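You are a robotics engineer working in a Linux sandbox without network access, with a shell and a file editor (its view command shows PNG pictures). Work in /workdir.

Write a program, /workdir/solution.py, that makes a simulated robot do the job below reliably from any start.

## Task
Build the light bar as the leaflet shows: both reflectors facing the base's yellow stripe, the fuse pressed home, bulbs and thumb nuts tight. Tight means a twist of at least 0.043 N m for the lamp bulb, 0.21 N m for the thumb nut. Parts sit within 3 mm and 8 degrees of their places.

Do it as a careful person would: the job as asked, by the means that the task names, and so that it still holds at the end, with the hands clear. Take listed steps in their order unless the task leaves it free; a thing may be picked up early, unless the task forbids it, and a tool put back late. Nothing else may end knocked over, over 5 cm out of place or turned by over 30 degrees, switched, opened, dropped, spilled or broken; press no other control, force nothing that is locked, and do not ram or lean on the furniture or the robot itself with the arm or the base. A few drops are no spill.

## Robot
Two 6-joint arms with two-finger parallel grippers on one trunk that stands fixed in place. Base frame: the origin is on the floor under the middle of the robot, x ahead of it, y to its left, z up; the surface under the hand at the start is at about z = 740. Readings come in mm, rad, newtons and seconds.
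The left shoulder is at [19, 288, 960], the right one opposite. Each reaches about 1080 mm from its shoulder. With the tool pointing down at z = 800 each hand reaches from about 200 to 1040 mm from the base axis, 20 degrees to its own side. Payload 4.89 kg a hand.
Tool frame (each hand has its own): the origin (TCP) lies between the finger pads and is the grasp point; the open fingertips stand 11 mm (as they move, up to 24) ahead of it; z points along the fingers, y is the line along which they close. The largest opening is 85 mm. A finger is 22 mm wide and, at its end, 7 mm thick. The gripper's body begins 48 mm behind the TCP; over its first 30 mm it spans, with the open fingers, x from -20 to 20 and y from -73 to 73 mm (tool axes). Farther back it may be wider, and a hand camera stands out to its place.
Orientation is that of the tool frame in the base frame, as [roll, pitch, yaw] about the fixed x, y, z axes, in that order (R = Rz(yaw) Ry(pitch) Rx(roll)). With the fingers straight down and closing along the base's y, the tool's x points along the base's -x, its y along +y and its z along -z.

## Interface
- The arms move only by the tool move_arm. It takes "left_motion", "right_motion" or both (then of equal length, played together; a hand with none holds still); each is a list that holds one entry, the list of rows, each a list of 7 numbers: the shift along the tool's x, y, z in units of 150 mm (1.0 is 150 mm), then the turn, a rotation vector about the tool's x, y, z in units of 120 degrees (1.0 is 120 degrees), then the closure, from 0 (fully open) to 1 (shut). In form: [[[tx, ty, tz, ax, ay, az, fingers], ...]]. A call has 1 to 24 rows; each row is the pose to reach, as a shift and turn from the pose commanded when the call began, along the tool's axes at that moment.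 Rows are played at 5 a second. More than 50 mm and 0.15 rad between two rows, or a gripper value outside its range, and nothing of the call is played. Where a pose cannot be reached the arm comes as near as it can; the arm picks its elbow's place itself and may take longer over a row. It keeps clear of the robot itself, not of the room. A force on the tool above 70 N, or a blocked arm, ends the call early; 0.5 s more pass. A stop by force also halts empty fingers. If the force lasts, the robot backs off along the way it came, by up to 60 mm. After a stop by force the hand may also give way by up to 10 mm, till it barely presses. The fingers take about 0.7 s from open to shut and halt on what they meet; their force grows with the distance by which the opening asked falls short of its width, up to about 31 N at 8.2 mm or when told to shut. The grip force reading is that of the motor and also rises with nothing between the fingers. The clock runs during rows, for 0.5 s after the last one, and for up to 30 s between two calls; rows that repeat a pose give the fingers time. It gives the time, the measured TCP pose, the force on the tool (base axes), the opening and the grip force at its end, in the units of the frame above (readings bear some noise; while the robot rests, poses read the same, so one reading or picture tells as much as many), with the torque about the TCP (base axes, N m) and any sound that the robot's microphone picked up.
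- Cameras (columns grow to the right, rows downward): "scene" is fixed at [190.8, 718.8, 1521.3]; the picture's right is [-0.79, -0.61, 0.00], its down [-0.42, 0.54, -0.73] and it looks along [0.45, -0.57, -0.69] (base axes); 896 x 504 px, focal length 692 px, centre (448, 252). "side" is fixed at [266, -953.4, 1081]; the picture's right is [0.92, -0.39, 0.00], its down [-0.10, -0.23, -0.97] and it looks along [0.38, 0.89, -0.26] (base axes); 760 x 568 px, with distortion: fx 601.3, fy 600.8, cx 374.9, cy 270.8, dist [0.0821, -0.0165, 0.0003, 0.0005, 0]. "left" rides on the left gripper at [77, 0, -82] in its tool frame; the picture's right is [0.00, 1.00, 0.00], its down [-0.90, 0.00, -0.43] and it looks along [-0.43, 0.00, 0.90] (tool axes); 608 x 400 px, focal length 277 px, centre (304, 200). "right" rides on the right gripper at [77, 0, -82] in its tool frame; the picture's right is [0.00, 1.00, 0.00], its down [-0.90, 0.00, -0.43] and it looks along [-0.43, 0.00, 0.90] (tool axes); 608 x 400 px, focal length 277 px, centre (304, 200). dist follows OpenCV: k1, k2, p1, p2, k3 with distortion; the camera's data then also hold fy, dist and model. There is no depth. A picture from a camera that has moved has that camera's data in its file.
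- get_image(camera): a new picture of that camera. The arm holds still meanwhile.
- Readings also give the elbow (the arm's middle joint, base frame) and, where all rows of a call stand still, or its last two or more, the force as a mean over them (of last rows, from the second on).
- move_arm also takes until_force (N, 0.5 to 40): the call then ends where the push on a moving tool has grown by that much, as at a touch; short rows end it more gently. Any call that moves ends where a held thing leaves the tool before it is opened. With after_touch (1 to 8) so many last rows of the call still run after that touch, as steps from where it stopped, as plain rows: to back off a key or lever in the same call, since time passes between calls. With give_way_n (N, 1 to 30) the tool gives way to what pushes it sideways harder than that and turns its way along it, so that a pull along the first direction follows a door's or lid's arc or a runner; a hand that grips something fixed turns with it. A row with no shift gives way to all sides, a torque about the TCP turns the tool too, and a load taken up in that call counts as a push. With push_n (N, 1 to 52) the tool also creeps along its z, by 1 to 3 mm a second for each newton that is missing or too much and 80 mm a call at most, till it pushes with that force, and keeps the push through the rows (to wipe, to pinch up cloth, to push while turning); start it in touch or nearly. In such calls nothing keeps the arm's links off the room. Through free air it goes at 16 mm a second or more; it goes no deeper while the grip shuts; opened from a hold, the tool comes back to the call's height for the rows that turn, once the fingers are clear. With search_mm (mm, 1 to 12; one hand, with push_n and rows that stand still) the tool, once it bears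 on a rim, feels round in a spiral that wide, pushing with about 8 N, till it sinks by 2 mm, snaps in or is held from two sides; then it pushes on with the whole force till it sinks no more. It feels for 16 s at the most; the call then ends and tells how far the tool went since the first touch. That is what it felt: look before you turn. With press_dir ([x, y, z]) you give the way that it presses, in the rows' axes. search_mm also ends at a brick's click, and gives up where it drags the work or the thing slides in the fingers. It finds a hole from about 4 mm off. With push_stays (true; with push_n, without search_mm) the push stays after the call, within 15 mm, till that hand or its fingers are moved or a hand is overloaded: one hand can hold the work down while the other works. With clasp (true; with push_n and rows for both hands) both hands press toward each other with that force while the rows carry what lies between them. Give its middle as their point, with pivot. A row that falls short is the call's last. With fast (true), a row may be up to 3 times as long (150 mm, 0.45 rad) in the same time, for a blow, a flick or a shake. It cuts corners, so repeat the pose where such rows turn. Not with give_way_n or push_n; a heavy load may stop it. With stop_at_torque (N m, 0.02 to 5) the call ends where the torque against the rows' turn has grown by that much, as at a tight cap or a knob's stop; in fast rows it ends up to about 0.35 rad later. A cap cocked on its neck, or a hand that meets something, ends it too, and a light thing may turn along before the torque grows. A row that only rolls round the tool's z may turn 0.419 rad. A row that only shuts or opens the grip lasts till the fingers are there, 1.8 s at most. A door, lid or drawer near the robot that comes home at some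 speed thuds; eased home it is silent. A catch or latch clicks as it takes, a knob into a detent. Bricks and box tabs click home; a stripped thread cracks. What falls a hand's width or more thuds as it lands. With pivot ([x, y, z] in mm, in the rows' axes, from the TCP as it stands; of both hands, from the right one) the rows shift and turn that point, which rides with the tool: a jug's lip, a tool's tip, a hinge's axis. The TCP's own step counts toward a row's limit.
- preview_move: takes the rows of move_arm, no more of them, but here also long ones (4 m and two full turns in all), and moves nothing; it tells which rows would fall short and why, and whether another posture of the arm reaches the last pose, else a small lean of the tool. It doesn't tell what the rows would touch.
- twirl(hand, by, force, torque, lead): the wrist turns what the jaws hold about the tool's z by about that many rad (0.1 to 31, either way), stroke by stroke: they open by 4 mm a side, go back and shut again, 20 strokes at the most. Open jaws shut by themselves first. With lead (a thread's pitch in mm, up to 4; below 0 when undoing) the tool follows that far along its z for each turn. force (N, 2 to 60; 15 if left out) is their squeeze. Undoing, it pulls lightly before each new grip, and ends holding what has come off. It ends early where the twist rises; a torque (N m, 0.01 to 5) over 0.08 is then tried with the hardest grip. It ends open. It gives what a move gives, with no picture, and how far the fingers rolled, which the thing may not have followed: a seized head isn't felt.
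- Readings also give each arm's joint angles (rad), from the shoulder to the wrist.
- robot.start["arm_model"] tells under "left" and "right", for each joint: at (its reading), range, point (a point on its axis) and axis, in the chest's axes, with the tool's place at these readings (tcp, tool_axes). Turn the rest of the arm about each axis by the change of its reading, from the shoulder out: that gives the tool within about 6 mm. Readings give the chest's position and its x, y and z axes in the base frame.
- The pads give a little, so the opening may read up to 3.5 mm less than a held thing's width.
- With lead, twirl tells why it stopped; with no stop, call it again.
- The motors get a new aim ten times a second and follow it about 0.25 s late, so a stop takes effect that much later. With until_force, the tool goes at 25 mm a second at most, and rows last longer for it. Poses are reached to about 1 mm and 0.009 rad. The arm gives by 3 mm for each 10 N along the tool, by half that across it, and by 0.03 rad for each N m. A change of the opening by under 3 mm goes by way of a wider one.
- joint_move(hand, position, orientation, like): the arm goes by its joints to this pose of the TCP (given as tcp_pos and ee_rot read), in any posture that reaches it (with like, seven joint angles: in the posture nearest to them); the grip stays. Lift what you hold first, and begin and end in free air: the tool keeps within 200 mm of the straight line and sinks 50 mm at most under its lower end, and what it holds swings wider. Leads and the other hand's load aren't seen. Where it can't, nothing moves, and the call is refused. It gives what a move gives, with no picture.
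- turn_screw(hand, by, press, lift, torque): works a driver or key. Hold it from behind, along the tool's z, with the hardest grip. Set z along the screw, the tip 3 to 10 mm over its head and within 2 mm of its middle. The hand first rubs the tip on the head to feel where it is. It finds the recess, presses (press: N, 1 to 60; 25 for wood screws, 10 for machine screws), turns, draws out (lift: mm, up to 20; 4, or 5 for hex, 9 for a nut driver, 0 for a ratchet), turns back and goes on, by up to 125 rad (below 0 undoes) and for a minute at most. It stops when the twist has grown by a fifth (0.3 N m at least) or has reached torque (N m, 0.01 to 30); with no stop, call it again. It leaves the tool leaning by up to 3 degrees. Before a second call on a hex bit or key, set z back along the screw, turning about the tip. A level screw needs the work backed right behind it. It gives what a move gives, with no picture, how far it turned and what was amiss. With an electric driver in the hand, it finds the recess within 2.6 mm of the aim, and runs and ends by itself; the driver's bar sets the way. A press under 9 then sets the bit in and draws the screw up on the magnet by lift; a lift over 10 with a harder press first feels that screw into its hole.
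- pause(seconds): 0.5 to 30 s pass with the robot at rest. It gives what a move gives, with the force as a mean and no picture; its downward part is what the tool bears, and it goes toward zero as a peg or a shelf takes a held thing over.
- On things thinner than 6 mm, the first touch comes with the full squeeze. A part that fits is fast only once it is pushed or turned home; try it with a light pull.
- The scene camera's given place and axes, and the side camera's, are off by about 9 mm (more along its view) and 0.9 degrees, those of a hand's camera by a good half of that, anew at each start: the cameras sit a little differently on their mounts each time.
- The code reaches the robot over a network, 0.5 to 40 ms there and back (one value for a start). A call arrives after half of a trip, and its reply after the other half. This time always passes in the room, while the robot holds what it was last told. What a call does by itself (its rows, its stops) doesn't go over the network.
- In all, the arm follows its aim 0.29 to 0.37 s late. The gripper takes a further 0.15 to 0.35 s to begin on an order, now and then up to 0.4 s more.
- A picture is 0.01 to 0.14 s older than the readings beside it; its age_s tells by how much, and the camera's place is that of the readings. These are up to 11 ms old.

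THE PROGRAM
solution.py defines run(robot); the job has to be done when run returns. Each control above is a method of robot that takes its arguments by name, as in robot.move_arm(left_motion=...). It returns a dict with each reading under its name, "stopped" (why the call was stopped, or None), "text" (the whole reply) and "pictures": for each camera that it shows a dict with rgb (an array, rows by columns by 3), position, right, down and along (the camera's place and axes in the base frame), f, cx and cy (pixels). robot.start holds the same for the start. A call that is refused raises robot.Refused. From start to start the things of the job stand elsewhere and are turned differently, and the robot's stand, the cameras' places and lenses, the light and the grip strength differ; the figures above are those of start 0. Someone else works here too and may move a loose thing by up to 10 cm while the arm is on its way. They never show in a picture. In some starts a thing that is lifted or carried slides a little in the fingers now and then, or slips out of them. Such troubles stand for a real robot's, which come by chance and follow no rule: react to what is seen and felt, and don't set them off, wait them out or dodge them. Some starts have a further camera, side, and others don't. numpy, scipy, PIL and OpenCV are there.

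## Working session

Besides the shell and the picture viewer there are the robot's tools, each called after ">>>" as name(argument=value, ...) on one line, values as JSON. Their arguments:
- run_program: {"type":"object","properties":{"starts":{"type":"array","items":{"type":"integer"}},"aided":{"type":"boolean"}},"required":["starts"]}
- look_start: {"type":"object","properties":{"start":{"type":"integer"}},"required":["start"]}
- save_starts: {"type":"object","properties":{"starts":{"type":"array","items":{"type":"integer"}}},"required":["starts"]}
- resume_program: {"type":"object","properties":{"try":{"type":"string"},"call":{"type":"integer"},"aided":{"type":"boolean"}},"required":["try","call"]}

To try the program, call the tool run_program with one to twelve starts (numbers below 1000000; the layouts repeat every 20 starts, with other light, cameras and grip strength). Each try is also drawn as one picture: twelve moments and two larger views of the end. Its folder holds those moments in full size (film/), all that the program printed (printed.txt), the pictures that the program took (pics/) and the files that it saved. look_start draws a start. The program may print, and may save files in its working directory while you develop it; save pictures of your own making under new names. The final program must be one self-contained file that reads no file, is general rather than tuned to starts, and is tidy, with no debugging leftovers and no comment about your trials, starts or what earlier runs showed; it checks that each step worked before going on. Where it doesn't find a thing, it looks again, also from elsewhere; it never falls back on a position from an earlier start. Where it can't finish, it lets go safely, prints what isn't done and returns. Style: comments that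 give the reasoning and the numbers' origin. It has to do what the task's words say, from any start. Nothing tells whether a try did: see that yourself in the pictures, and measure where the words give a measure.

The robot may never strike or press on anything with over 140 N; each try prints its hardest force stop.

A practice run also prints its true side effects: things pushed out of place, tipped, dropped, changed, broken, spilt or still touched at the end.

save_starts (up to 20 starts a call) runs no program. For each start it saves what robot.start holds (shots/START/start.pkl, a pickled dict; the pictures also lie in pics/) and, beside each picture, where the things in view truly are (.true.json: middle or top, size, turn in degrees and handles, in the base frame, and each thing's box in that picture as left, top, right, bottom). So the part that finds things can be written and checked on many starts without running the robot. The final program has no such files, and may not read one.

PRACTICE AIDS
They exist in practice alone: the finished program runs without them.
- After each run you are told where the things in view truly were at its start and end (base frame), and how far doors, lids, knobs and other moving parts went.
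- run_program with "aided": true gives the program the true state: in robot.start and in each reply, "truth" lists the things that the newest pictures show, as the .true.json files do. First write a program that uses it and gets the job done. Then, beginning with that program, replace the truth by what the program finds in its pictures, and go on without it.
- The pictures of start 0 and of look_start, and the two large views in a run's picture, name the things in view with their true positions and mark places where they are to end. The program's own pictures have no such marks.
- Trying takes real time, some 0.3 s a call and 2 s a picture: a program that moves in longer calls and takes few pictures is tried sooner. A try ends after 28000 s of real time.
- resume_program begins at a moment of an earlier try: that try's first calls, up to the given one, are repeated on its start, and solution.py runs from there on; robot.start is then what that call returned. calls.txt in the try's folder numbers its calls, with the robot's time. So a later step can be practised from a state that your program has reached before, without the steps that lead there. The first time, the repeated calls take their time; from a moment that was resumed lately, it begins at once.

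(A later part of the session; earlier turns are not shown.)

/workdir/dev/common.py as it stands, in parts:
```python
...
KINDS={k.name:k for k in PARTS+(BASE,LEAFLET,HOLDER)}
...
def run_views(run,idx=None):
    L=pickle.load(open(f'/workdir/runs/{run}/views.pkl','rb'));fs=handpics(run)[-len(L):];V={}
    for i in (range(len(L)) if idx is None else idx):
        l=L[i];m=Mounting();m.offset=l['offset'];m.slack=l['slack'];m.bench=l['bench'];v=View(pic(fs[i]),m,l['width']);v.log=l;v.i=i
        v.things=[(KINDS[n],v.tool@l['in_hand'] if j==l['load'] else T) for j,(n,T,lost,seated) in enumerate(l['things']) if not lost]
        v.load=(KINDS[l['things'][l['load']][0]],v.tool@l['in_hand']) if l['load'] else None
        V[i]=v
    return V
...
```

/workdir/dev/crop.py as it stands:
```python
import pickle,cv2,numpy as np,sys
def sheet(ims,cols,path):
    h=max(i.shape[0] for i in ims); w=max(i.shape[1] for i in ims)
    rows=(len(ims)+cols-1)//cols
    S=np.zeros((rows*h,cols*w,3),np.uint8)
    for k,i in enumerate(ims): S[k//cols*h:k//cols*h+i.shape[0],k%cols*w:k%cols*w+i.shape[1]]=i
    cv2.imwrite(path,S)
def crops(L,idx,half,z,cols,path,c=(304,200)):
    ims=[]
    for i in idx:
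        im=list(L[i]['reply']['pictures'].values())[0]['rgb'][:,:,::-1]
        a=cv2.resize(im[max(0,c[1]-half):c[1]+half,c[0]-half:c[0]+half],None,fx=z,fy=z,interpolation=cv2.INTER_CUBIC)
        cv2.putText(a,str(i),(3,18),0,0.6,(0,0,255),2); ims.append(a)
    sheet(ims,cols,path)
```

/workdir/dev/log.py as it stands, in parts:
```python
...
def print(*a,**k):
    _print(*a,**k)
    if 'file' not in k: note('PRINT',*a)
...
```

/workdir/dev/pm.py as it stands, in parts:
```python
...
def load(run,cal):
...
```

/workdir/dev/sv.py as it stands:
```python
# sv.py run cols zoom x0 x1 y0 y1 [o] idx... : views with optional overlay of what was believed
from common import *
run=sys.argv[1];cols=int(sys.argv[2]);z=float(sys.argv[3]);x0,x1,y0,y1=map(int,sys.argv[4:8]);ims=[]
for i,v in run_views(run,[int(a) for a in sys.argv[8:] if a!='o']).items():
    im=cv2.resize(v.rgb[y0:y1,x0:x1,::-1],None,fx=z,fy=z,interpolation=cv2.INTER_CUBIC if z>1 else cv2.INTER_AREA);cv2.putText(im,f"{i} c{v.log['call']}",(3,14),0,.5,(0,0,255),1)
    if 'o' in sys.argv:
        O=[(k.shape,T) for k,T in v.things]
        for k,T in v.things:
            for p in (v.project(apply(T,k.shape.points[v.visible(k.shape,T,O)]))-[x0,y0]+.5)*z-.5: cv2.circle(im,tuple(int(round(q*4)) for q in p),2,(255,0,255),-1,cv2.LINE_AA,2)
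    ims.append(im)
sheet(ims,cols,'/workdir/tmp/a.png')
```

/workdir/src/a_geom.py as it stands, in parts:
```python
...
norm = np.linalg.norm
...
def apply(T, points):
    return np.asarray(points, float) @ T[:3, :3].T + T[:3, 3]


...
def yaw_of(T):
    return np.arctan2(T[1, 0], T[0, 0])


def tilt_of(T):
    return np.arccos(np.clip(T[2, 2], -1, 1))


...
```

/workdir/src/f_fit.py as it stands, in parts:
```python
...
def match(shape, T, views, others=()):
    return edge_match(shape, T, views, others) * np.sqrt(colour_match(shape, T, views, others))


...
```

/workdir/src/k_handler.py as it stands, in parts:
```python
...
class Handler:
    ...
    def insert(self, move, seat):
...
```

View /workdir/tmp/a.png

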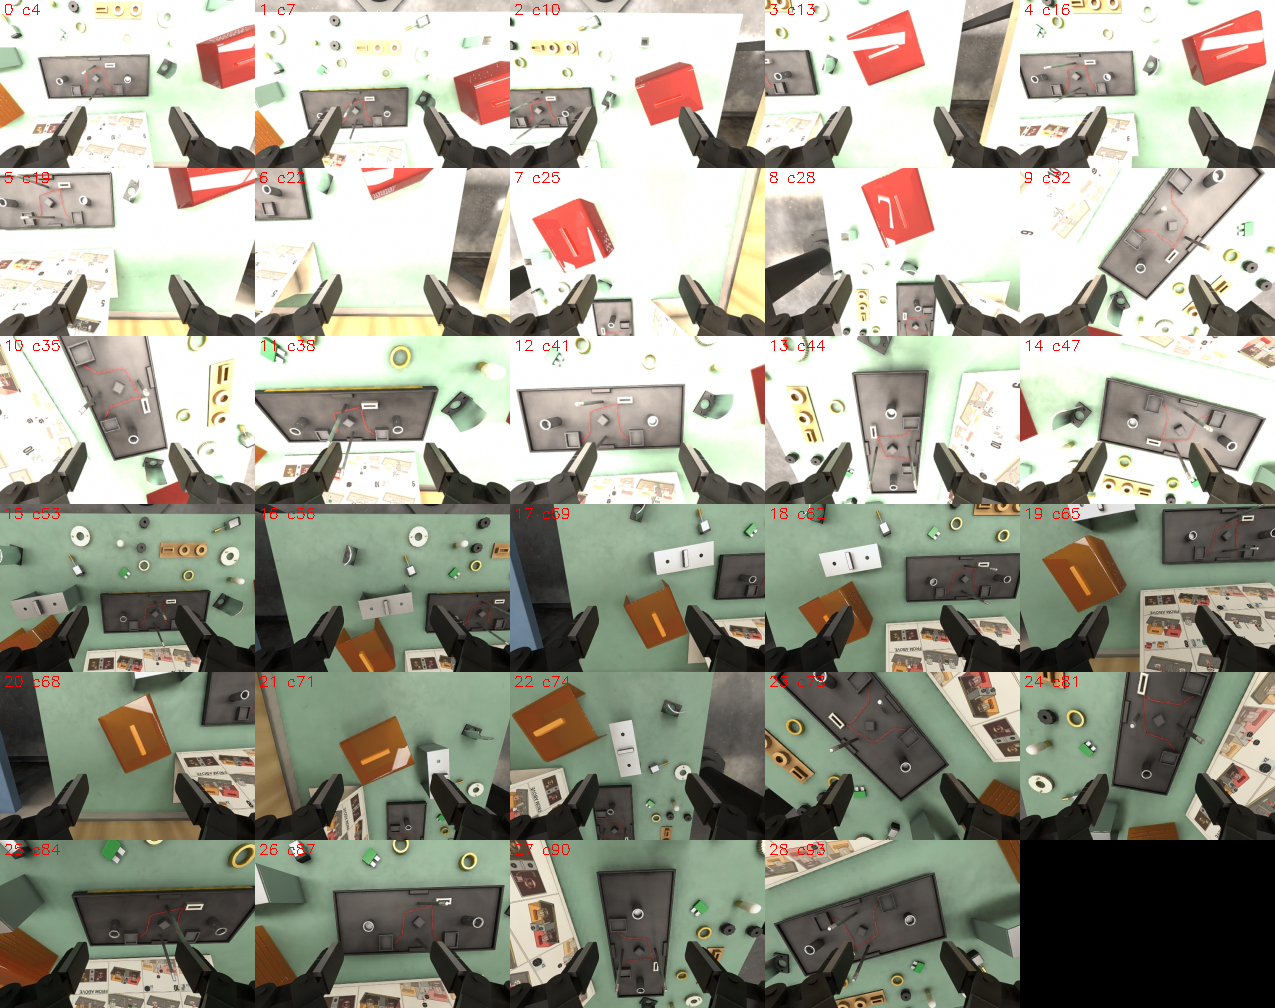

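```bash
cd /workdir/dev; cat > ex.py <<'E'
from common import *
ims=[]
for d in sorted(glob.glob('/workdir/runs/010_start*')):
    L=pickle.load(open(d+'/views.pkl','rb'))
    print(d[-2:],[ (h,np.percentile([l['bench'][1] for l in L if l['side']==h],[0,50,100]).round().tolist()) for h in('left','right')],[ (int(cv2.imread(d+f'/pics/000_{h}.png').mean()),int(np.median(cv2.imread(d+f'/pics/000_{h}.png')))) for h in('left','right')])
    for h in('left','right'):
        im=cv2.resize(cv2.imread(d+f'/pics/000_{h}.png'),None,fx=.35,fy=.35,interpolation=cv2.INTER_AREA);cv2.putText(im,d[-2:]+h,(3,14),0,.5,(0,0,255),1);ims.append(im)
sheet(ims,6,'/workdir/tmp/a.png')
E
python ex.py; ls ../shots | wc -l; cat ../runs/010_start29/pics/000_left.json
```

```text
20 [('left', [127.0, 160.0, 179.0]), ('right', [144.0, 184.0, 215.0])] [(130, 146), (141, 168)]
21 [('left', [154.0, 182.0, 221.0]), ('right', [135.0, 163.0, 189.0])] [(129, 150), (122, 140)]
22 [('left', [133.0, 159.0, 185.0]), ('right', [131.0, 161.0, 181.0])] [(108, 122), (117, 139)]
23 [('left', [136.0, 172.0, 193.0]), ('right', [123.0, 146.0, 172.0])] [(129, 143), (108, 127)]
24 [('left', [152.0, 173.0, 196.0]), ('right', [145.0, 174.0, 204.0])] [(123, 141), (130, 158)]
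25 [('left', [135.0, 164.0, 192.0]), ('right', [148.0, 173.0, 200.0])] [(110, 128), (129, 152)]
26 [('left', [123.0, 156.0, 182.0]), ('right', [130.0, 155.0, 176.0])] [(116, 130), (108, 127)]
27 [('left', [118.0, 154.0, 186.0]), ('right', [135.0, 158.0, 178.0])] [(116, 128), (115, 130)]
28 [('left', [126.0, 162.0, 184.0]), ('right', [157.0, 190.0, 216.0])] [(124, 140), (136, 154)]
29 [('left', [234.0, 248.0, 254.0]), ('right', [144.0, 158.0, 164.0])] [(206, 254), (112, 134)]
30 [('left', [153.0, 174.0, 210.0]), ('right', [114.0, 164.0, 202.0])] [(128, 146), (112, 136)]
31 [('left', [121.0, 152.0, 168.0]), ('right', [116.0, 158.0, 179.0])] [(111, 126), (118, 140)]
20
{"position": [459.4, 164.3, 1131.1], "right": [-0.0001, 1.0, -0.0013], "down": [0.902, 0.0006, 0.4316], "along": [0.4316, -0.0011, -0.902], "f": 277.0, "cx": 304.0, "cy": 200.0, "age_s": 0.031}
```

View /workdir/tmp/a.png

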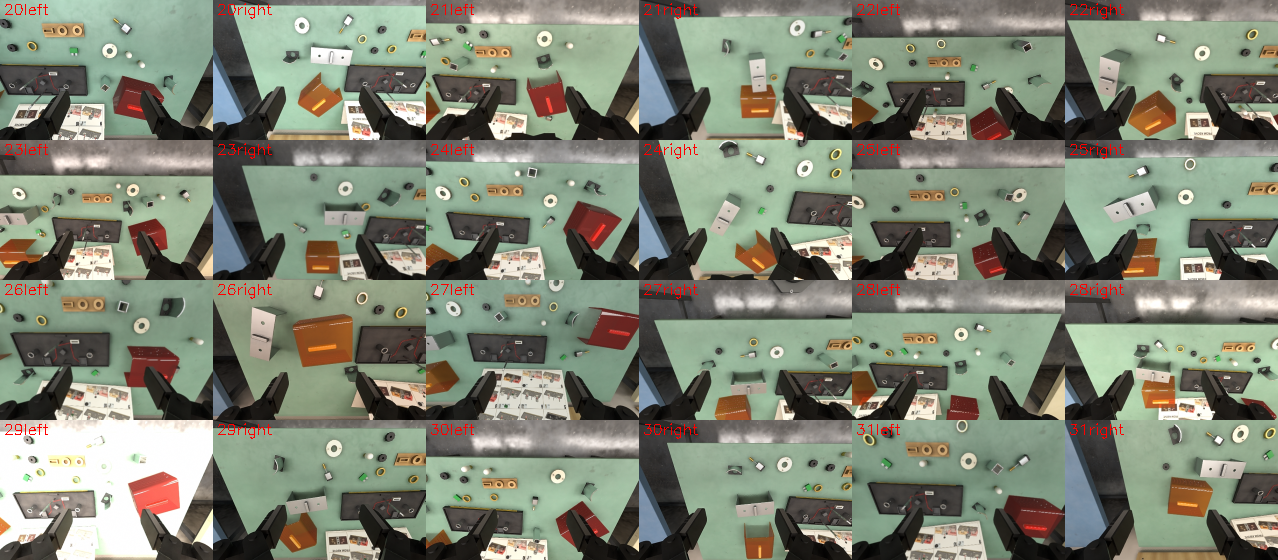

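>>> save_starts(starts=[32,33,34,35,36,37,38,39,40,41,42,43,44,45,46,47,48,49,50,51])

```text
shots/32: start.pkl, pics/000_scene.true.json, pics/000_right.true.json, pics/000_left.true.json, pics/000_side.true.json
shots/33: start.pkl, pics/000_scene.true.json, pics/000_right.true.json, pics/000_left.true.json, pics/000_side.true.json
shots/34: start.pkl, pics/000_scene.true.json, pics/000_right.true.json, pics/000_left.true.json, pics/000_side.true.json
shots/35: start.pkl, pics/000_scene.true.json, pics/000_right.true.json, pics/000_left.true.json, pics/000_side.true.json
shots/36: start.pkl, pics/000_scene.true.json, pics/000_right.true.json, pics/000_left.true.json, pics/000_side.true.json
shots/37: start.pkl, pics/000_scene.true.json, pics/000_right.true.json, pics/000_left.true.json, pics/000_side.true.json
shots/38: start.pkl, pics/000_scene.true.json, pics/000_right.true.json, pics/000_left.true.json, pics/000_side.true.json
shots/39: start.pkl, pics/000_scene.true.json, pics/000_right.true.json, pics/000_left.true.json, pics/000_side.true.json
shots/40: start.pkl, pics/000_scene.true.json, pics/000_right.true.json, pics/000_left.true.json, pics/000_side.true.json
shots/41: start.pkl, pics/000_scene.true.json, pics/000_right.true.json, pics/000_left.true.json, pics/000_side.true.json
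shots/42: start.pkl, pics/000_scene.true.json, pics/000_right.true.json, pics/000_left.true.json, pics/000_side.true.json
shots/43: start.pkl, pics/000_scene.true.json, pics/000_right.true.json, pics/000_left.true.json, pics/000_side.true.json
shots/44: start.pkl, pics/000_scene.true.json, pics/000_right.true.json, pics/000_left.true.json, pics/000_side.true.json
shots/45: start.pkl, pics/000_scene.true.json, pics/000_right.true.json, pics/000_left.true.json, pics/000_side.true.json
shots/46: start.pkl, pics/000_scene.true.json, pics/000_right.true.json, pics/000_left.true.json, pics/000_side.true.json
shots/47: start.pkl, pics/000_scene.true.json, pics/000_right.true.json, pics/000_left.true.json, pics/000_side.true.json
shots/48: start.pkl, pics/000_scene.true.json, pics/000_right.true.json, pics/000_left.true.json, pics/000_side.true.json
shots/49: start.pkl, pics/000_scene.true.json, pics/000_right.true.json, pics/000_left.true.json, pics/000_side.true.json
shots/50: start.pkl, pics/000_scene.true.json, pics/000_right.true.json, pics/000_left.true.json, pics/000_side.true.json
shots/51: start.pkl, pics/000_scene.true.json, pics/000_right.true.json, pics/000_left.true.json, pics/000_side.true.json
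```

>>> save_starts(starts=[52,53,54,55,56,57,58,59,60,61,62,63,64,65,66,67,68,69,70,71])

```text
shots/52: start.pkl, pics/000_scene.true.json, pics/000_right.true.json, pics/000_left.true.json, pics/000_side.true.json
shots/53: start.pkl, pics/000_scene.true.json, pics/000_right.true.json, pics/000_left.true.json, pics/000_side.true.json
shots/54: start.pkl, pics/000_scene.true.json, pics/000_right.true.json, pics/000_left.true.json, pics/000_side.true.json
shots/55: start.pkl, pics/000_scene.true.json, pics/000_right.true.json, pics/000_left.true.json, pics/000_side.true.json
shots/56: start.pkl, pics/000_scene.true.json, pics/000_right.true.json, pics/000_left.true.json, pics/000_side.true.json
shots/57: start.pkl, pics/000_scene.true.json, pics/000_right.true.json, pics/000_left.true.json, pics/000_side.true.json
shots/58: start.pkl, pics/000_scene.true.json, pics/000_right.true.json, pics/000_left.true.json, pics/000_side.true.json
shots/59: start.pkl, pics/000_scene.true.json, pics/000_right.true.json, pics/000_left.true.json, pics/000_side.true.json
shots/60: start.pkl, pics/000_scene.true.json, pics/000_right.true.json, pics/000_left.true.json, pics/000_side.true.json
shots/61: start.pkl, pics/000_scene.true.json, pics/000_right.true.json, pics/000_left.true.json, pics/000_side.true.json
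shots/62: start.pkl, pics/000_scene.true.json, pics/000_right.true.json, pics/000_left.true.json, pics/000_side.true.json
shots/63: start.pkl, pics/000_scene.true.json, pics/000_right.true.json, pics/000_left.true.json, pics/000_side.true.json
shots/64: start.pkl, pics/000_scene.true.json, pics/000_right.true.json, pics/000_left.true.json, pics/000_side.true.json
shots/65: start.pkl, pics/000_scene.true.json, pics/000_right.true.json, pics/000_left.true.json, pics/000_side.true.json
shots/66: start.pkl, pics/000_scene.true.json, pics/000_right.true.json, pics/000_left.true.json, pics/000_side.true.json
shots/67: start.pkl, pics/000_scene.true.json, pics/000_right.true.json, pics/000_left.true.json, pics/000_side.true.json
shots/68: start.pkl, pics/000_scene.true.json, pics/000_right.true.json, pics/000_left.true.json, pics/000_side.true.json
shots/69: start.pkl, pics/000_scene.true.json, pics/000_right.true.json, pics/000_left.true.json, pics/000_side.true.json
shots/70: start.pkl, pics/000_scene.true.json, pics/000_right.true.json, pics/000_left.true.json, pics/000_side.true.json
shots/71: start.pkl, pics/000_scene.true.json, pics/000_right.true.json, pics/000_left.true.json, pics/000_side.true.json
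```

```bash
cd /workdir; du -sh shots runs; df -h . | tail -1; python - <<'E'
import cv2,numpy as np,glob
for s in sorted(int(d.split('/')[1]) for d in glob.glob('shots/*')):
    o=[]
    for h in('left','right','scene','side'):
        f=glob.glob(f'shots/{s}/pics/*{h}.png')
        if f:
            im=cv2.imread(f[0]);o.append(int(np.median(im[...,1])))
    print(s,o,end='; ')
E
```

```text
342M	shots
961M	runs
/dev/vda        252G  2.8G   79G   4% /
0 [156, 143, 128, 150]; 1 [144, 127, 148, 141]; 2 [161, 142, 147, 158]; 3 [151, 116, 152, 142]; 4 [147, 146, 128, 151]; 5 [158, 157, 145, 142]; 6 [145, 155, 130, 138]; 7 [162, 174, 150, 165]; 8 [184, 137, 129, 139]; 9 [157, 146, 137, 139]; 10 [164, 136, 132, 129]; 11 [167, 178, 156, 163]; 12 [157, 156, 149, 138]; 13 [192, 164, 159, 142]; 14 [154, 146, 137, 156]; 15 [143, 160, 142, 146]; 16 [162, 157, 142, 163]; 17 [148, 165, 127, 126]; 18 [160, 179, 142, 147]; 19 [170, 135, 155, 128]; 32 [149, 150, 136, 130]; 33 [165, 150, 131, 151]; 34 [157, 131, 137, 135]; 35 [171, 113, 131, 145]; 36 [161, 162, 136, 145]; 37 [142, 139, 130, 138]; 38 [158, 152, 145, 138]; 39 [138, 146, 117, 136]; 40 [169, 166, 126, 138]; 41 [165, 159, 133, 150]; 42 [139, 131, 137, 146]; 43 [145, 107, 135, 134]; 44 [176, 147, 133, 122]; 45 [145, 144, 152, 138]; 46 [151, 135, 127, 124]; 47 [188, 145, 132, 129]; 48 [136, 160, 119, 136]; 49 [154, 122, 141, 132]; 50 [163, 141, 145, 253]; 51 [181, 170, 129, 148]; 52 [149, 147, 133, 125]; 53 [151, 184, 122, 128]; 54 [162, 150, 140, 156]; 55 [139, 125, 133, 146]; 56 [147, 146, 139, 140]; 57 [132, 149, 138, 129]; 58 [150, 175, 128, 159]; 59 [157, 167, 143, 128]; 60 [179, 157, 146, 120]; 61 [170, 134, 110, 132]; 62 [142, 165, 132, 154]; 63 [146, 125, 153, 132]; 64 [157, 130, 142, 143]; 65 [147, 140, 130, 129]; 66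 [142, 159, 113, 139]; 67 [148, 150, 149, 136]; 68 [161, 138, 157, 142]; 69 [164, 143, 146, 133]; 70 [135, 133, 131, 159]; 71 [171, 170, 159, 144]; 
```

```bash
cd /workdir/dev; cat > mv.py <<'E'
# things that moved on the bench without being held
import re,glob,sys,numpy as np
for d in sorted(glob.glob(f'/workdir/runs/{sys.argv[1]}_start*')):
    seen={};step='survey';last=''
    for l in open(d+'/log.txt'):
        if l.startswith('## ====='): step=l[8:].strip()
        if re.match(r'\d+ move',l): last=l[:70]
        m=re.match(r'#T (.*) \((.*?)\) (\S+) (\S+) \((.*?),',l)
        if m:
            n=m[1];p=np.array(eval(m[2]))
            if abs(float(m[5])-740)<1.1:
                L=seen.setdefault(n,[])
                if all(np.linalg.norm(p-q)>8 for q in L):
                    L.append(p)
                    if len(L)>(1 if n in('light bar base','diamond mirror','centre cover') else 2): print(d[-2:],step,n,p,'from',L[:-1],last.strip())
E
python mv.py 010 | sed 's/array//g' | cut -c1-260; python - <<'E'
import json,glob
for s in (0,40,60,1,41,61):
    t=max((json.load(open(f))['things'] for f in glob.glob(f'/workdir/shots/{s}/pics/*.true.json')),key=len)
    print(s,[(x['centre'],x['yaw']) for x in t[:4]])
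E
grep -h " twirl " ../runs/010_start2[0-3]/log.txt | cut -c1-520 | head -24
```

```text
21 mirror 1 diamond mirror [ 576. -212.  775.] from [([ 606., -160.,  775.])] 537 move_arm right 10 {'push_n': 3} t=1040.5 [574.7, -212.1, 818.6] [-
22 red dome 1 lens dome [979. 212. 794.] from [([972., 231., 794.]), ([ 893., -468.,  794.])] 615 move_arm left 22  t=1154.2 [919.9, 172.6, 1001.2] [-3.073, 0.178,
22 red dome 2 lens dome [868. 251. 794.] from [([972., 231., 794.]), ([ 893., -468.,  794.]), ([979., 212., 794.])] 645 move_arm left 9  t=1210.7 [797.8, 272.3, 875.0] [-3.14, 0.527, -3.
23 motor 0 worm motor [ 840. -606.  750.] from [([608., 370., 749.]), ([ 784., -587.,  749.])] 232 move_arm right 5  t=415.1 [791.9, -568.9, 826.9] [3.14, -0.169, -0
23 motor 0 worm motor [ 870. -619.  749.] from [([608., 370., 749.]), ([ 784., -587.,  749.]), ([ 840., -606.,  750.])] 233 move_arm right 2  t=416.7 [791.9, -568.9, 827.0] [3.14, -0.171, -0
23 mirror 0 diamond mirror [ 619. -254.  775.] from [([623., 183., 775.])] 574 move_arm right 10 {'push_n': 3} t=1118.4 [619.4, -254.1, 819.8] [-
25 bush 0 thrust bush [ 559. -175.  745.] from [([604., 271., 745.]), ([ 540., -126.,  745.])] 99 move_arm right 3  t=195.0 [539.5, -125.9, 816.8] [-3.136, -0.003, -
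25 motor 0 worm motor [727. 573. 749.] from [([726., 565., 749.]), ([ 565., -290.,  749.])] 285 move_arm left 22  t=484.3 [722.7, 538.4, 794.0] [-3.108, -0.145, -
30 reflector 0 lamp reflector [666. 120. 770.] from [([642., 323., 770.]), ([ 617., -541.,  770.])] 402 move_arm left 10 {'push_n': 3} t=740.4 [675.5, 119.7, 801.3] [3.14
30 mirror 0 diamond mirror [651. 120. 775.] from [([877., 114., 775.])] 602 move_arm left 10 {'push_n': 3} t=1090.7 [651.3, 120.0, 817.4] [3.1
0 [([719.0, -56.0, 802.0], -91.0), ([573.0, -63.0, 745.0], -31.0), ([591.0, 219.0, 749.0], -32.0), ([505.0, 258.0, 749.0], -35.0)]
40 [([719.0, -56.0, 802.0], -91.0), ([573.0, -63.0, 745.0], -31.0), ([591.0, 219.0, 749.0], -32.0), ([504.0, 258.0, 749.0], -35.0)]
60 [([719.0, -56.0, 802.0], -91.0), ([573.0, -63.0, 745.0], -31.0), ([591.0, 219.0, 749.0], -32.0), ([504.0, 258.0, 749.0], -35.0)]
1 [([753.0, -140.0, 802.0], -94.0), ([726.0, -378.0, 745.0], 88.0), ([519.0, 157.0, 749.0], -103.0), ([930.0, 189.0, 749.0], -20.0)]
41 [([753.0, -140.0, 802.0], -94.0), ([726.0, -378.0, 745.0], 88.0), ([519.0, 157.0, 749.0], -103.0), ([930.0, 189.0, 749.0], -20.0)]
61 [([753.0, -140.0, 802.0], -94.0), ([726.0, -378.0, 745.0], 88.0), ([519.0, 157.0, 749.0], -103.0), ([930.0, 189.0, 749.0], -20.0)]
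288 twirl left  {'hand': 'left', 'by': 25, 'force': 12, 'torque': 0.07, 'lead': 3.0} t=542.7 [715.6, -160.4, 827.5] [3.136, 0.007, 2.445] F [0.0, 1.3, -0.3] M [-0.01, -0.01, 0.03] w 28.2 0.1 the twist at the wrist rose to the torque asked for fingers rolled: 12.531 | strokes: 7 {'fingers rolled': 12.531, 'strokes': 7}
## twirl the twist at the wrist rose to the torque asked for 12.531 1.0122404342721438
317 twirl left  {'hand': 'left', 'by': 25, 'force': 12, 'torque': 0.07, 'lead': 3.0} t=640.5 [721.2, 49.1, 826.2] [3.14, 0.007, 2.419] F [0.4, -0.4, -0.3] M [0.0, 0.01, -0.01] w 28.7 0.1 the twist at the wrist rose to the torque asked for fingers rolled: 12.357 | strokes: 7 {'fingers rolled': 12.357, 'strokes': 7}
## twirl the twist at the wrist rose to the torque asked for 12.357 0.013454530003741638
578 twirl right  {'hand': 'right', 'by': 25, 'force': 12, 'torque': 0.3, 'lead': 1.0} t=1119.1 [758.8, -56.9, 885.0] [-3.128, 0.002, 0.855] F [0.3, 0.0, -0.1] M [0.03, 0.01, 0.02] w 42.3 0.0  fingers rolled: 18.5 | strokes: 7 {'fingers rolled': 18.5, 'strokes': 7}
## twirl None 18.5 3.5346501320811967
579 twirl right  {'hand': 'right', 'by': 25, 'force': 12, 'torque': 0.3, 'lead': 1.0} t=1182.4 [758.2, -56.7, 882.6] [3.134, 0.003, 0.86] F [-0.5, -0.5, 0.5] M [0.02, -0.01, 0.01] w 42.3 0.1  fingers rolled: 15.708 | strokes: 6 {'fingers rolled': 15.708, 'strokes': 6}
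## twirl None 34.208 1.1339700898299725
580 twirl right  {'hand': 'right', 'by': 25, 'force': 12, 'torque': 0.3, 'lead': 1.0} t=1217.2 [758.8, -56.4, 882.4] [-3.136, 0.0, 2.798] F [0.7, -0.2, 1.1] M [0.01, -0.02, 0.04] w 42.4 0.1 the twist at the wrist rose to the torque asked for fingers rolled: 3.526 | strokes: 4 {'fingers rolled': 3.526, 'strokes': 4}
## twirl the twist at the wrist rose to the torque asked for 37.733999999999995 0.9331127699198305
611 twirl right  {'hand': 'right', 'by': 25, 'force': 12, 'torque': 0.3, 'lead': 1.0} t=1321.9 [679.3, -54.1, 884.9] [3.138, 0.014, 0.85] F [-0.2, 0.0, 0.6] M [0.05, 0.03, -0.02] w 41.1 0.1  fingers rolled: 18.5 | strokes: 7 {'fingers rolled': 18.5, 'strokes': 7}
## twirl None 18.5 3.176958177887741
612 twirl right  {'hand': 'right', 'by': 25, 'force': 12, 'torque': 0.3, 'lead': 1.0} t=1385.8 [678.4, -54.8, 883.2] [-3.128, 0.014, 0.845] F [-0.2, 0.0, -0.4] M [0.04, -0.03, 0.0] w 41.1 0.0  fingers rolled: 15.708 | strokes: 6 {'fingers rolled': 15.708, 'strokes': 6}
## twirl None 34.208 1.4796725780540783
613 twirl right  {'hand': 'right', 'by': 25, 'force': 12, 'torque': 0.3, 'lead': 1.0} t=1421.4 [678.5, -54.4, 882.7] [3.136, -0.015, -2.466] F [-0.5, 0.1, 0.8] M [0.03, 0.0, -0.02] w 41.7 0.0 the twist at the wrist rose to the torque asked for fingers rolled: 3.962 | strokes: 4 {'fingers rolled': 3.962, 'strokes': 4}
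## twirl the twist at the wrist rose to the torque asked for 38.17 0.9952294390160432
290 twirl right  {'hand': 'right', 'by': 25, 'force': 12, 'torque': 0.07, 'lead': 3.0} t=531.8 [745.9, -245.0, 828.1] [3.133, 0.016, 2.971] F [0.0, -0.4, 0.1] M [0.01, -0.04, 0.01] w 28.4 0.1 the twist at the wrist rose to the torque asked for fingers rolled: 12.339 | strokes: 7 {'fingers rolled': 12.339, 'strokes': 7}
## twirl the twist at the wrist rose to the torque asked for 12.339 1.1167540871075516
319 twirl left  {'hand': 'left', 'by': 25, 'force': 12, 'torque': 0.07, 'lead': 3.0} t=634.7 [759.4, -35.2, 826.1] [-3.133, 0.0, 2.519] F [0.6, 0.1, 0.1] M [-0.03, 0.0, -0.03] w 28.8 0.0 the twist at the wrist rose to the torque asked for fingers rolled: 12.339 | strokes: 7 {'fingers rolled': 12.339, 'strokes': 7}
## twirl the twist at the wrist rose to the torque asked for 12.339 0.029842883105516194
703 twirl right  {'hand': 'right', 'by': 25, 'force': 12, 'torque': 0.3, 'lead': 1.0} t=1351.9 [792.8, -142.8, 885.8] [-3.135, -0.017, 0.644] F [-0.9, 0.2, -0.5] M [0.02, 0.0, 0.0] w 41.4 0.1  fingers rolled: 18.151 | strokes: 7 {'fingers rolled': 18.151, 'strokes': 7}
## twirl None 18.151 3.905683603840316
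704 twirl right  {'hand': 'right', 'by': 25, 'force': 12, 'torque': 0.3, 'lead': 1.0} t=1416.9 [792.8, -142.8, 883.6] [-3.14, -0.014, 0.648] F [-0.2, -0.2, -0.6] M [0.0, 0.0, 0.01] w 41.4 0.1  fingers rolled: 15.708 | strokes: 6 {'fingers rolled': 15.708, 'strokes': 6}
## twirl None 33.859 1.7048651494486649
```

```bash
cd /workdir/runs; awk '/===== red dome 0/,/===== amber dome 0/' 010_start22/log.txt | grep -E "^#" | cut -c1-200 | sed 's/^## //' | tr '\n' ';' | sed 's/=====/\n/g'; ls 010_start22/film; cd ../dev; python sv.py 010_start22 3 0.7 0 608 0 400 118 119 125 131 137 139
```

```text
 red dome 0;view 117;sight base [0.25 0.16 0.  ] 0.03 0.64;view 118;sight red dome [-0.29 -0.2  -0.  ] -0.06 0.72;move left 0.59 12 10.0 10.0 [785.42  16.63 754.  ];gripped 12.2 12;view 119;#T lens dome (972.0, 232.0, 794.0) 133.0 0 (740.0, 848.0);PRINT Trying again: the red dome has slipped out of the fingers.;
 red dome 1;view 120;view 121;view 122;finds red dome [([972.0, 232.0, 740.0], 0, 0.7), ([972.0, 232.0, 740.0], 0, 0.7), ([948.0, 223.0, 747.0], 9, 0.2), ([965.0, 239.0, 740.0], 0, 0.16), ([960.0, 210.0, 746.0], 9, 0.15)];view 123;sight base [-0.29 -0.17  0.  ] 0.0 0.62;view 124;sight red dome [-0.16 -0.35  0.  ] -0.06 0.57;move left 1.19 12 20.0 20.0 [785.13  16.47 754.  ];#T lens dome (972.0, 233.0, 794.0) 133.0 0 (740.0, 848.0);gripped 11.7 12;view 125;#T lens dome (979.0, 212.0, 794.0) 147.0 0 (740.0, 848.0);PRINT Trying again: the red dome has slipped out of the fingers.;
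 red dome 2;view 126;view 127;view 128;finds red dome [([980.0, 212.0, 740.0], 0, 0.68), ([980.0, 212.0, 740.0], 0, 0.68), ([963.0, 204.0, 740.0], 3, 0.21), ([963.0, 204.0, 740.0], 3, 0.21), ([981.0, 189.0, 742.0], 3, 0.21)];view 129;sight base [0.21 0.14 0.  ] 0.02 0.63;view 130;sight red dome [ 0.14 -0.14  0.  ] 0.04 0.66;move left 1.58 12 30.0 30.0 [799.7 270.  740. ];#T lens dome (980.0, 212.0, 794.0) 146.0 0 (740.0, 848.0);gripped 11.8 12;view 131;#T lens dome (911.0, 234.0, 961.0) 158.0 1 (905.0, 1016.0);#T lens dome (868.0, 251.0, 794.0) 164.0 0 (740.0, 848.0);PRINT Trying again: the red dome has slipped out of the fingers.;
 red dome 3;view 132;view 133;view 134;finds red dome [([868.0, 252.0, 740.0], 0, 0.7), ([868.0, 252.0, 740.0], 0, 0.7), ([855.0, 242.0, 740.0], 0, 0.19), ([862.0, 265.0, 740.0], 0, 0.18), ([885.0, 258.0, 740.0], 0, 0.17)];view 135;sight base [ 0.   -0.07  0.  ] -0.02 0.67;view 136;sight red dome [-0.22 -0.1   0.  ] 0.02 0.75;move left 0.11 12 0.0 0.0 [785.33  16.54 754.01];#T lens dome (868.0, 252.0, 794.0) 163.0 0 (740.0, 848.0);gripped 12.0 12;view 137;#T lens dome (787.0, 20.0, 844.0) -90.0 3 (786.0, 902.0);view 138;held red dome [ 0.65 -0.3   0.  ] 0.48;sight base [-0.28  0.1   0.  ] -0.04 0.29;#T lens dome (786.0, 19.0, 818.0) -90.0 3 (760.0, 875.0);#T lens dome (786.0, 19.0, 818.0) -90.0 3 (760.0, 876.0);view 139;held red dome [ 0.   -0.04 -0.  ] 0.31;slid? [-1.07  0.32 -2.55] [-0.   -3.1  -0.11] 0.67;sight base [-0.22  0.03  0.  ] -0.02 0.29;#T lens dome (786.0, 16.0, 821.0) -90.0 0 (768.0, 875.0);#T lens dome (786.0, 16.0, 821.0) -90.0 0 (767.0, 875.0);#T lens dome (785.0, 17.0, 822.0) -90.0 0 (768.0, 876.0);before push [-0.49 -0.06 13.64];#T lens dome (785.0, 17.0, 808.0) -90.0 0 (754.0, 862.0);pushed {} [-0.64 -0.26  0.04] [-1.4  0.4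  4.1];view 140;view 141;sight base [-0.27  0.16  0.  ] 0.01 0.41;sight red dome [-0.52  0.13  0.  ] 0.01 0.67;SEATED red dome True [0.13 0.52 0.  ] 0.0;
 red dome 4;checkpoint 690;
 amber dome 0;00_0s.png
01_36s.png
02_91s.png
03_134s.png
04_229s.png
05_358s.png
06_553s.png
07_918s.png
08_1074s.png
09_1256s.png
10_1612s.png
11_1832s.png
```

View /workdir/runs/010_start22/film.png

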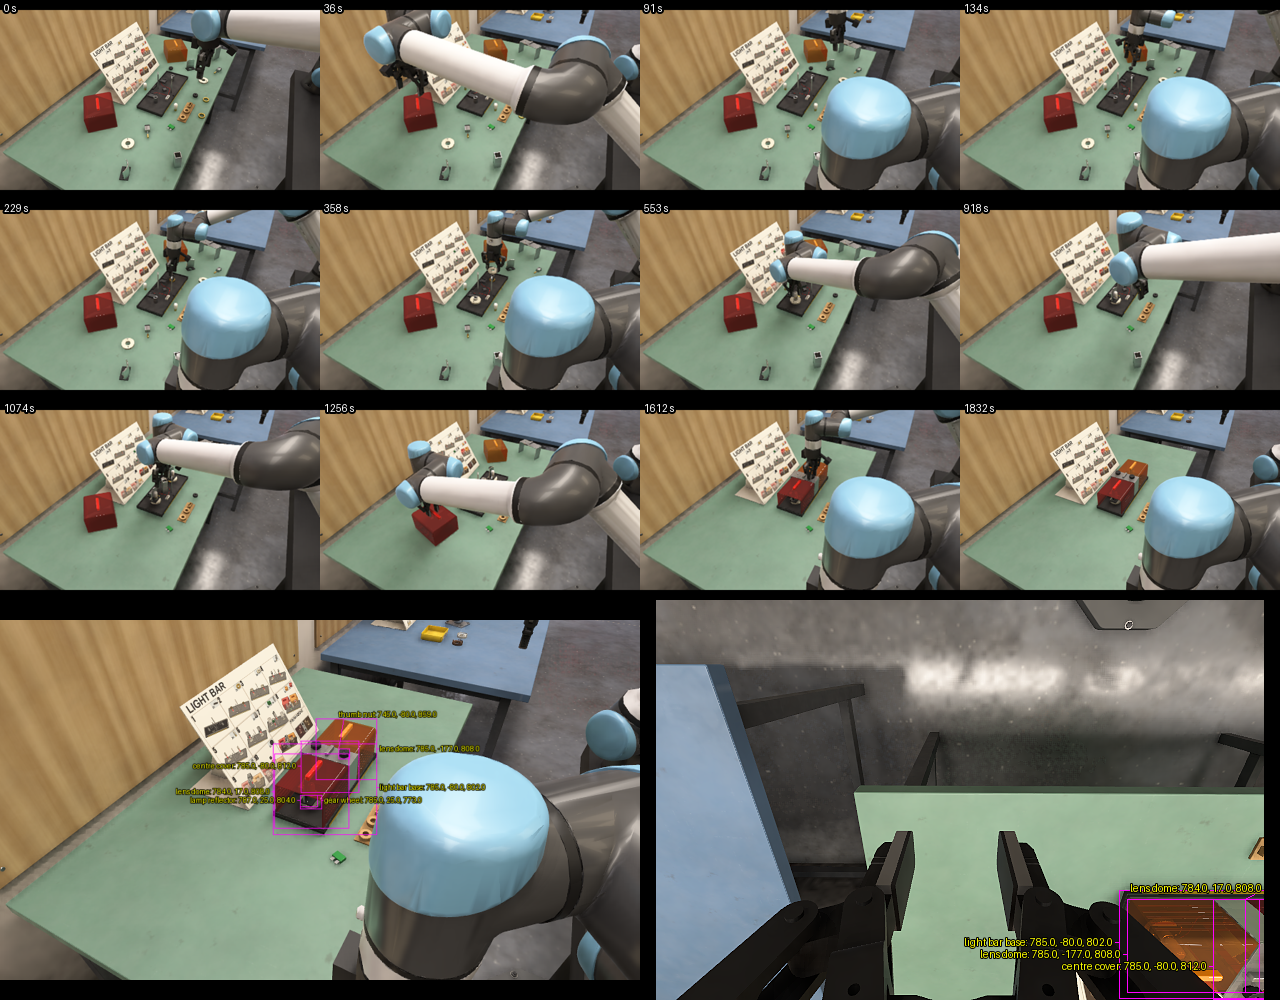

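View /workdir/tmp/a.png

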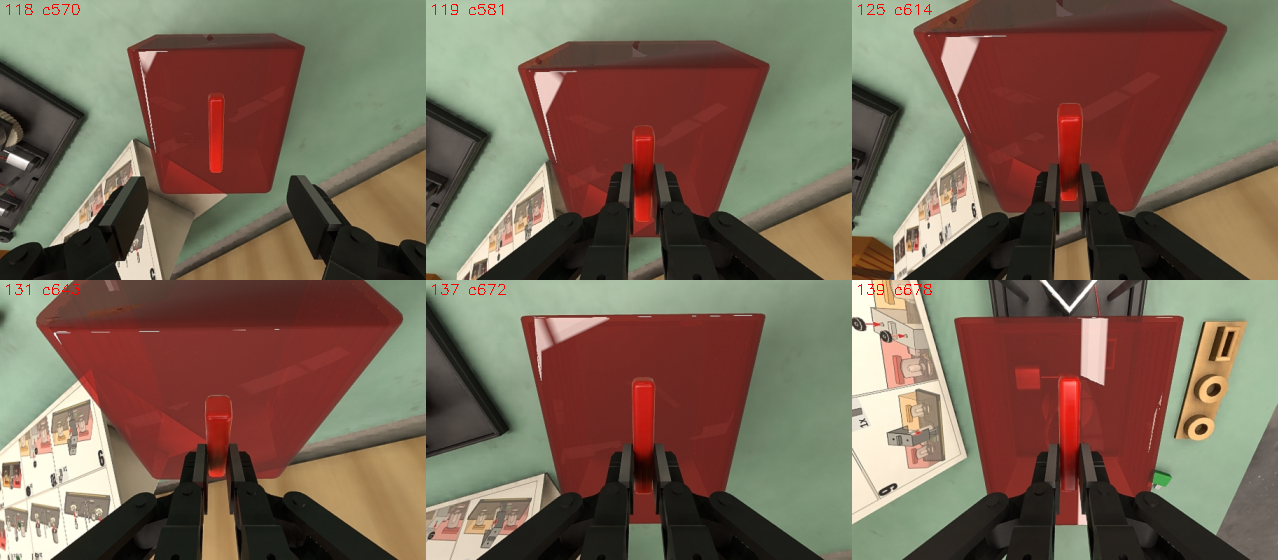

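```bash
cd /workdir/dev; cat > sl.py <<'E'
# true pose of held things against the believed one, at each picture
from common import *
NAME={'bush':'thrust bush','gear':'gear wheel','motor':'worm motor','reflector':'lamp reflector','red dome':'lens dome','amber dome':'lens dome','mirror':'diamond mirror','cover':'centre cover','bulb':'lamp bulb','thumb nut':'thumb nut'}
def held_truth(run):
    L=pickle.load(open(f'/workdir/runs/{run}/views.pkl','rb'));last={};out={}
    for l in open(f'/workdir/runs/{run}/log.txt'):
        m=re.match(r'#T (.*) \((.*?)\) (\S+) (\S+) \((.*?)\)',l)
        if m: last.setdefault(m[1],[]).append((np.array(eval(m[2])),float(m[3]),float(m[4]),eval(m[5])))
        if l.startswith('## view'):
            i=int(l.split()[2]);v=L[i]
            if v['load']:
                n,T,_,_=v['things'][v['load']]
                if n in NAME:
                    c=apply(T,KINDS[n].shape.middle)
                    near=[t for t in last[NAME[n]] if norm(t[0]-c)<12]
                    if near: out[i]=(n,T,c,near[-1])
    return L,out
if __name__=='__main__':
  for d in sorted(glob.glob(f'/workdir/runs/{sys.argv[1]}_start*')):
    L,o=held_truth(os.path.basename(d))
    for i,(n,T,c,t) in o.items():
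        e=t[0]-c;tilt=np.degrees(tilt_of(T))
        if norm(e)>1.9 or abs(t[2]-tilt)>1.9: print(d[-2:],i,n,e.round(1),'tilt',t[2],round(tilt,1))
E
python sl.py 010; python - <<'E'
import sys;sys.path.insert(0,'/workdir/dev')
from common import *
L=pickle.load(open('/workdir/runs/010_start22/views.pkl','rb'))
print([(i,round(np.degrees(yaw_of(L[i]['things'][3][1])))) for i in range(116,142)])
E
```

```text
20 86 reflector [-0.8  0.3 -3.7] tilt 1.0 0.4
20 87 reflector [ 0.7 -0.8 -1.9] tilt 2.0 0.1
20 89 reflector [ 1.2 -0.4 -2. ] tilt 2.0 0.1
20 108 red dome [ 0.4 -2.  -1.9] tilt 0.0 0.1
21 31 bush [ 2.1 -0.2 -0.4] tilt 0.0 0.0
21 32 bush [ 1.9 -1.4  0.1] tilt 0.0 0.1
21 33 bush [ 1.8 -1.  -0.2] tilt 0.0 0.1
21 63 motor [ 1.4 -1.4 -0.2] tilt 0.0 0.1
21 66 bulb [ 1.8 -1.2 -0.1] tilt 0.0 0.0
21 68 bulb [ 2.2 -0.9  0.1] tilt 0.0 0.4
21 86 reflector [ 1.  -1.1 -1.2] tilt 0.0 0.3
21 119 mirror [ 1.7 -1.3 -0.4] tilt 0.0 0.2
21 131 red dome [ 1.2 -1.  -1.5] tilt 1.0 0.2
21 136 amber dome [ 1.3 -2.2 -0.2] tilt 0.0 0.1
21 137 amber dome [ 1.5  1.  -0.6] tilt 0.0 0.1
21 161 thumb nut [ 1.6 -1.1  0.6] tilt 0.0 0.4
22 88 reflector [ 0.4 -0.6 -4.2] tilt 1.0 0.2
22 138 red dome [-0.1  2.9 -3.7] tilt 3.0 0.3
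22 139 red dome [-0.3  1.1 -3.2] tilt 3.0 0.1
22 145 amber dome [-0.1  0.8 -4.6] tilt 1.0 0.1
22 160 thumb nut [ 0.7 -1.3  3.2] tilt 0.0 0.0
22 161 thumb nut [ 0.5 -0.4  3.1] tilt 0.0 0.1
22 162 thumb nut [-0.4 -1.2  2.2] tilt 0.0 0.1
23 32 bush [-0.6 -0.1  0.7] tilt 3.0 0.1
23 33 bush [-1.7  0.3  1.1] tilt 0.0 0.3
23 64 motor [-1.2  1.8 -0.6] tilt 0.0 0.0
23 72 bulb [-0.5  0.2  0.6] tilt 5.0 0.4
23 78 bulb [ 1.3 -1.3 -0.8] tilt 0.0 0.4
23 85 reflector [ 1.9  0.1 -1. ] tilt 1.0 0.4
23 146 mirror [-2.3  0.2  0.3] tilt 0.0 0.2
23 158 amber dome [-2.  -0.2 -0.2] tilt 0.0 0.2
23 169 cover [-1.8 -0.2  0.5] tilt 0.0 0.0
24 49 gear [-1.9  0.4 -0. ] tilt 0.0 0.3
24 75 bulb [-2.  -0.8  0.5] tilt 0.0 0.3
24 109 mirror [-0.7  0.1 -2.2] tilt 0.0 0.0
24 117 red dome [-0.4 -1.9 -0.8] tilt 0.0 0.1
24 118 red dome [ 0.  -2.  -0.3] tilt 0.0 0.1
24 123 amber dome [-2.1 -2.6  0.1] tilt 0.0 0.2
24 130 cover [-2.  -1.2  0.2] tilt 0.0 0.5
24 132 cover [-1.5 -1.5  0.6] tilt 0.0 0.1
24 133 cover [-1.  -1.8  0.2] tilt 0.0 0.1
25 83 bulb [-0.1 -0.2  0.6] tilt 3.0 0.1
25 95 reflector [-1.8 -1.   0.1] tilt 0.0 0.4
25 96 reflector [-1.5 -0.5 -1.1] tilt 0.0 0.2
25 128 cover [-0.8  0.1 -5.8] tilt 0.0 0.3
25 129 cover [-0.6 -1.9  1. ] tilt 0.0 0.2
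25 130 cover [-1.1 -1.8  1.1] tilt 0.0 0.4
25 131 cover [-1.  -1.7  1.2] tilt 0.0 0.3
26 66 motor [-0.8  0.2  0.5] tilt 3.0 0.3
26 79 bulb [ 0.  -0.5  0.9] tilt 3.0 0.1
26 91 reflector [-1.7 -0.8 -6.4] tilt 2.0 0.4
27 33 bush [ 2.1 -0.4 -0.1] tilt 0.0 0.2
27 57 motor [2.  0.3 0.8] tilt 0.0 0.1
27 86 reflector [ 2.2 -0.5 -0.2] tilt 0.0 0.2
28 32 bush [ 1.1 -1.5  0.3] tilt 0.0 0.3
28 57 motor [ 1.8 -1.  -0.6] tilt 0.0 0.2
28 85 reflector [ 1.5 -0.4 -1.1] tilt 0.0 0.1
28 86 reflector [ 1.  -1.6 -0.7] tilt 0.0 0.3
28 88 reflector [ 1.1 -1.5 -0.8] tilt 0.0 0.4
28 89 reflector [ 2.  -1.  -0.8] tilt 0.0 0.3
28 114 amber dome [ 0.9 -1.7 -0.4] tilt 0.0 0.5
31 31 bush [ 1.5  0.3 -1.2] tilt 0.0 0.1
31 74 bulb [ 0.6 -0.1  0.1] tilt 3.0 0.4
31 86 reflector [ 1.5 -1.2 -0.4] tilt 0.0 0.1
31 87 reflector [ 1.9 -0.9 -0.4] tilt 0.0 0.3
31 89 reflector [ 1.7 -0.7 -0.3] tilt 0.0 0.3
[(116, 133), (117, 133), (118, 133), (119, 133), (120, 128), (121, 128), (122, 128), (123, -47), (124, -47), (125, -47), (126, -7), (127, -7), (128, -7), (129, -33), (130, -33), (131, -34), (132, 0), (133, 0), (134, 0), (135, -16), (136, -16), (137, -17), (138, 90), (139, 90), (140, 90), (141, 90)]
```

```bash
cd /workdir/runs; f(){ grep -B$3 -m1 "## view $2\$" 010_start$1/log.txt | grep -vE "pause|get_image" | sed -E 's/\[-?[0-9]\.[0-9]+, -?[0-9]\.[0-9]+, -?[0-9]\.[0-9]+\] F/F/; s/ M \[.*\] w/ w/' | cut -c1-130; echo; }; f 20 86 17; f 22 88 11; f 26 91 17; f 22 160 14; f 23 72 17; f 25 128 11; grep -A3 "^644 " 010_start22/log.txt | cut -c1-200
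```

```text
## view 84
## sight reflector [ 0.6   0.04 -0.  ] 0.56 0.64
## move right 0.01 52 0.0 0.0 [ 715.82 -160.07  774.  ]
357 move_arm right 2  t=703.9 [606.7, -476.8, 852.3] F [0.0, 0.6, 0.0] w 68.3 0.1   
358 move_arm right 7  t=706.1 [606.7, -476.8, 832.5] F [-0.9, -0.4, 0.2] w 68.3 0.3   
359 move_arm right 2 {'until_force': 4} t=707.9 [606.8, -476.5, 803.7] F [0.5, 0.3, 0.3] w 68.3 0.0   
360 move_arm right 2  t=710.0 [606.8, -476.6, 804.0] F [-0.3, 0.4, 0.0] w 52.2 24.8   
## gripped 52.2 52
## view 85
363 move_arm right 19  t=715.6 [721.9, -160.5, 919.5] F [-0.1, 0.4, -0.2] w 52.2 24.4   
#T lamp reflector (717.0, -160.0, 882.0) -91.0 1 (852.0, 913.0)
## view 86

#T lamp reflector (788.0, 25.0, 858.0) -90.0 0 (828.0, 888.0)
403 move_arm left 2  t=764.4 [792.1, 25.6, 891.2] F [-0.9, 0.3, -0.3] w 52.0 30.5   
#T lamp reflector (788.0, 26.0, 858.0) -90.0 0 (828.0, 888.0)
404 move_arm left 2  t=765.5 [793.0, 25.9, 890.1] F [0.1, -0.5, 0.0] w 52.0 30.3   
#T lamp reflector (788.0, 26.0, 857.0) -90.0 0 (827.0, 887.0)
405 move_arm left 2  t=766.6 [792.6, 25.0, 891.5] F [-1.0, 0.0, 0.0] w 52.0 30.4   
#T lamp reflector (788.0, 25.0, 859.0) -90.0 0 (828.0, 889.0)
406 move_arm left 2 {'until_force': 4} t=768.7 [792.5, 25.2, 854.0] F [-0.3, 0.7, -0.5] w 52.0 30.6   
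#T lamp reflector (788.0, 25.0, 817.0) -90.0 1 (786.0, 847.0)
## view 88

## view 89
## sight reflector [ 0.11  0.26 -0.  ] 0.47 0.62
## move right 0.0 52 0.0 0.0 [ 734.85 -134.42  774.  ]
403 move_arm right 2  t=761.1 [852.0, -213.5, 852.8] F [0.2, 0.0, 0.5] w 68.2 0.1   
404 move_arm right 7  t=763.2 [853.3, -213.0, 834.1] F [-0.4, -0.2, 0.1] w 68.2 0.1   
405 move_arm right 2 {'until_force': 4} t=765.0 [852.6, -213.6, 803.5] F [0.7, 0.7, -0.3] w 68.2 0.0   
406 move_arm right 2  t=767.0 [852.6, -213.7, 803.7] F [-0.2, -0.4, 0.5] w 52.0 28.3   
#T lamp reflector (849.0, -214.0, 770.0) -77.0 0 (740.0, 800.0)
## gripped 52.0 52
## view 90
409 move_arm right 13  t=771.4 [741.5, -134.4, 918.9] F [-0.2, -0.1, 1.1] w 52.0 28.1   
#T lamp reflector (737.0, -135.0, 879.0) -90.0 2 (848.0, 910.0)
## view 91

## view 158
781 move_arm right 21  t=1428.2 [744.6, -80.1, 923.0] F [-1.1, 0.1, -1.1] w 27.4 31.0   
#T thumb nut (744.0, -81.0, 901.0) -103.0 0 (893.0, 909.0)
## view 159
## held thumb nut [-0.46  0.05 -0.  ] 0.42
## studs [0.1  0.33 0.  ] -0.03 0.31
784 move_arm right 3  t=1430.6 [797.5, -48.1, 924.7] F [0.5, -0.1, -1.2] w 27.4 30.3   
#T thumb nut (797.0, -49.0, 906.0) -104.0 0 (898.0, 914.0)
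## view 160

## gripped 18.7 19
## view 70
283 move_arm right 18  t=501.3 [796.6, -203.4, 867.9] F [0.7, -0.7, 0.4] w 18.7 18.1   
#T lamp bulb (797.0, -203.0, 842.0) -26.0 0 (818.0, 866.0)
## view 71
## held bulb [-0.36  0.01  0.  ] 0.37
## slid? [-0.65 -0.   -0.64] [ 0.   -4.05  0.05] 0.53
## sight base [ 0.36  0.32 -0.  ] -0.02 0.57
286 move_arm right 2 {'until_force': 4} t=504.5 [797.4, -202.1, 842.6] F [0.1, 0.5, 0.6] w 18.7 18.0   
#T lamp bulb (796.0, -202.0, 817.0) -26.0 4 (792.0, 842.0)
#T lamp bulb (796.0, -202.0, 817.0) -26.0 5 (792.0, 842.0)
## view 72

## gripped 9.8 12
## view 127
598 move_arm right 21  t=1100.0 [807.1, 64.0, 999.6] F [0.4, 0.4, -1.2] w 9.8 37.1   
#T centre cover (807.0, 68.0, 928.0) 90.0 0 (877.0, 978.0)
599 move_arm right 1  t=1100.9 [808.6, 62.1, 996.3] F [-0.5, 0.3, -1.4] w 9.8 36.9   
#T centre cover (809.0, 65.0, 924.0) 90.0 0 (874.0, 975.0)
#T centre cover (809.0, 66.0, 924.0) 90.0 0 (874.0, 975.0)
## view 128

644 move_arm left 22  t=1208.2 [909.4, 234.5, 1027.4] [-3.14, 0.508, 2.761] F [-0.9, 0.8, -1.5] M [0.01, 0.0, 0.03] w 11.8 31.2   
#T lens dome (911.0, 234.0, 961.0) 158.0 1 (905.0, 1016.0)
645 move_arm left 9  t=1210.7 [797.8, 272.3, 875.0] [-3.14, 0.527, -3.141] F [-0.2, -0.4, -0.1] M [0.01, -0.01, -0.02] w 0.2 24.9 stopped in row 9 (left hand): the held thing left the tool; the comman
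#T lens dome (868.0, 251.0, 794.0) 164.0 0 (740.0, 848.0)
```

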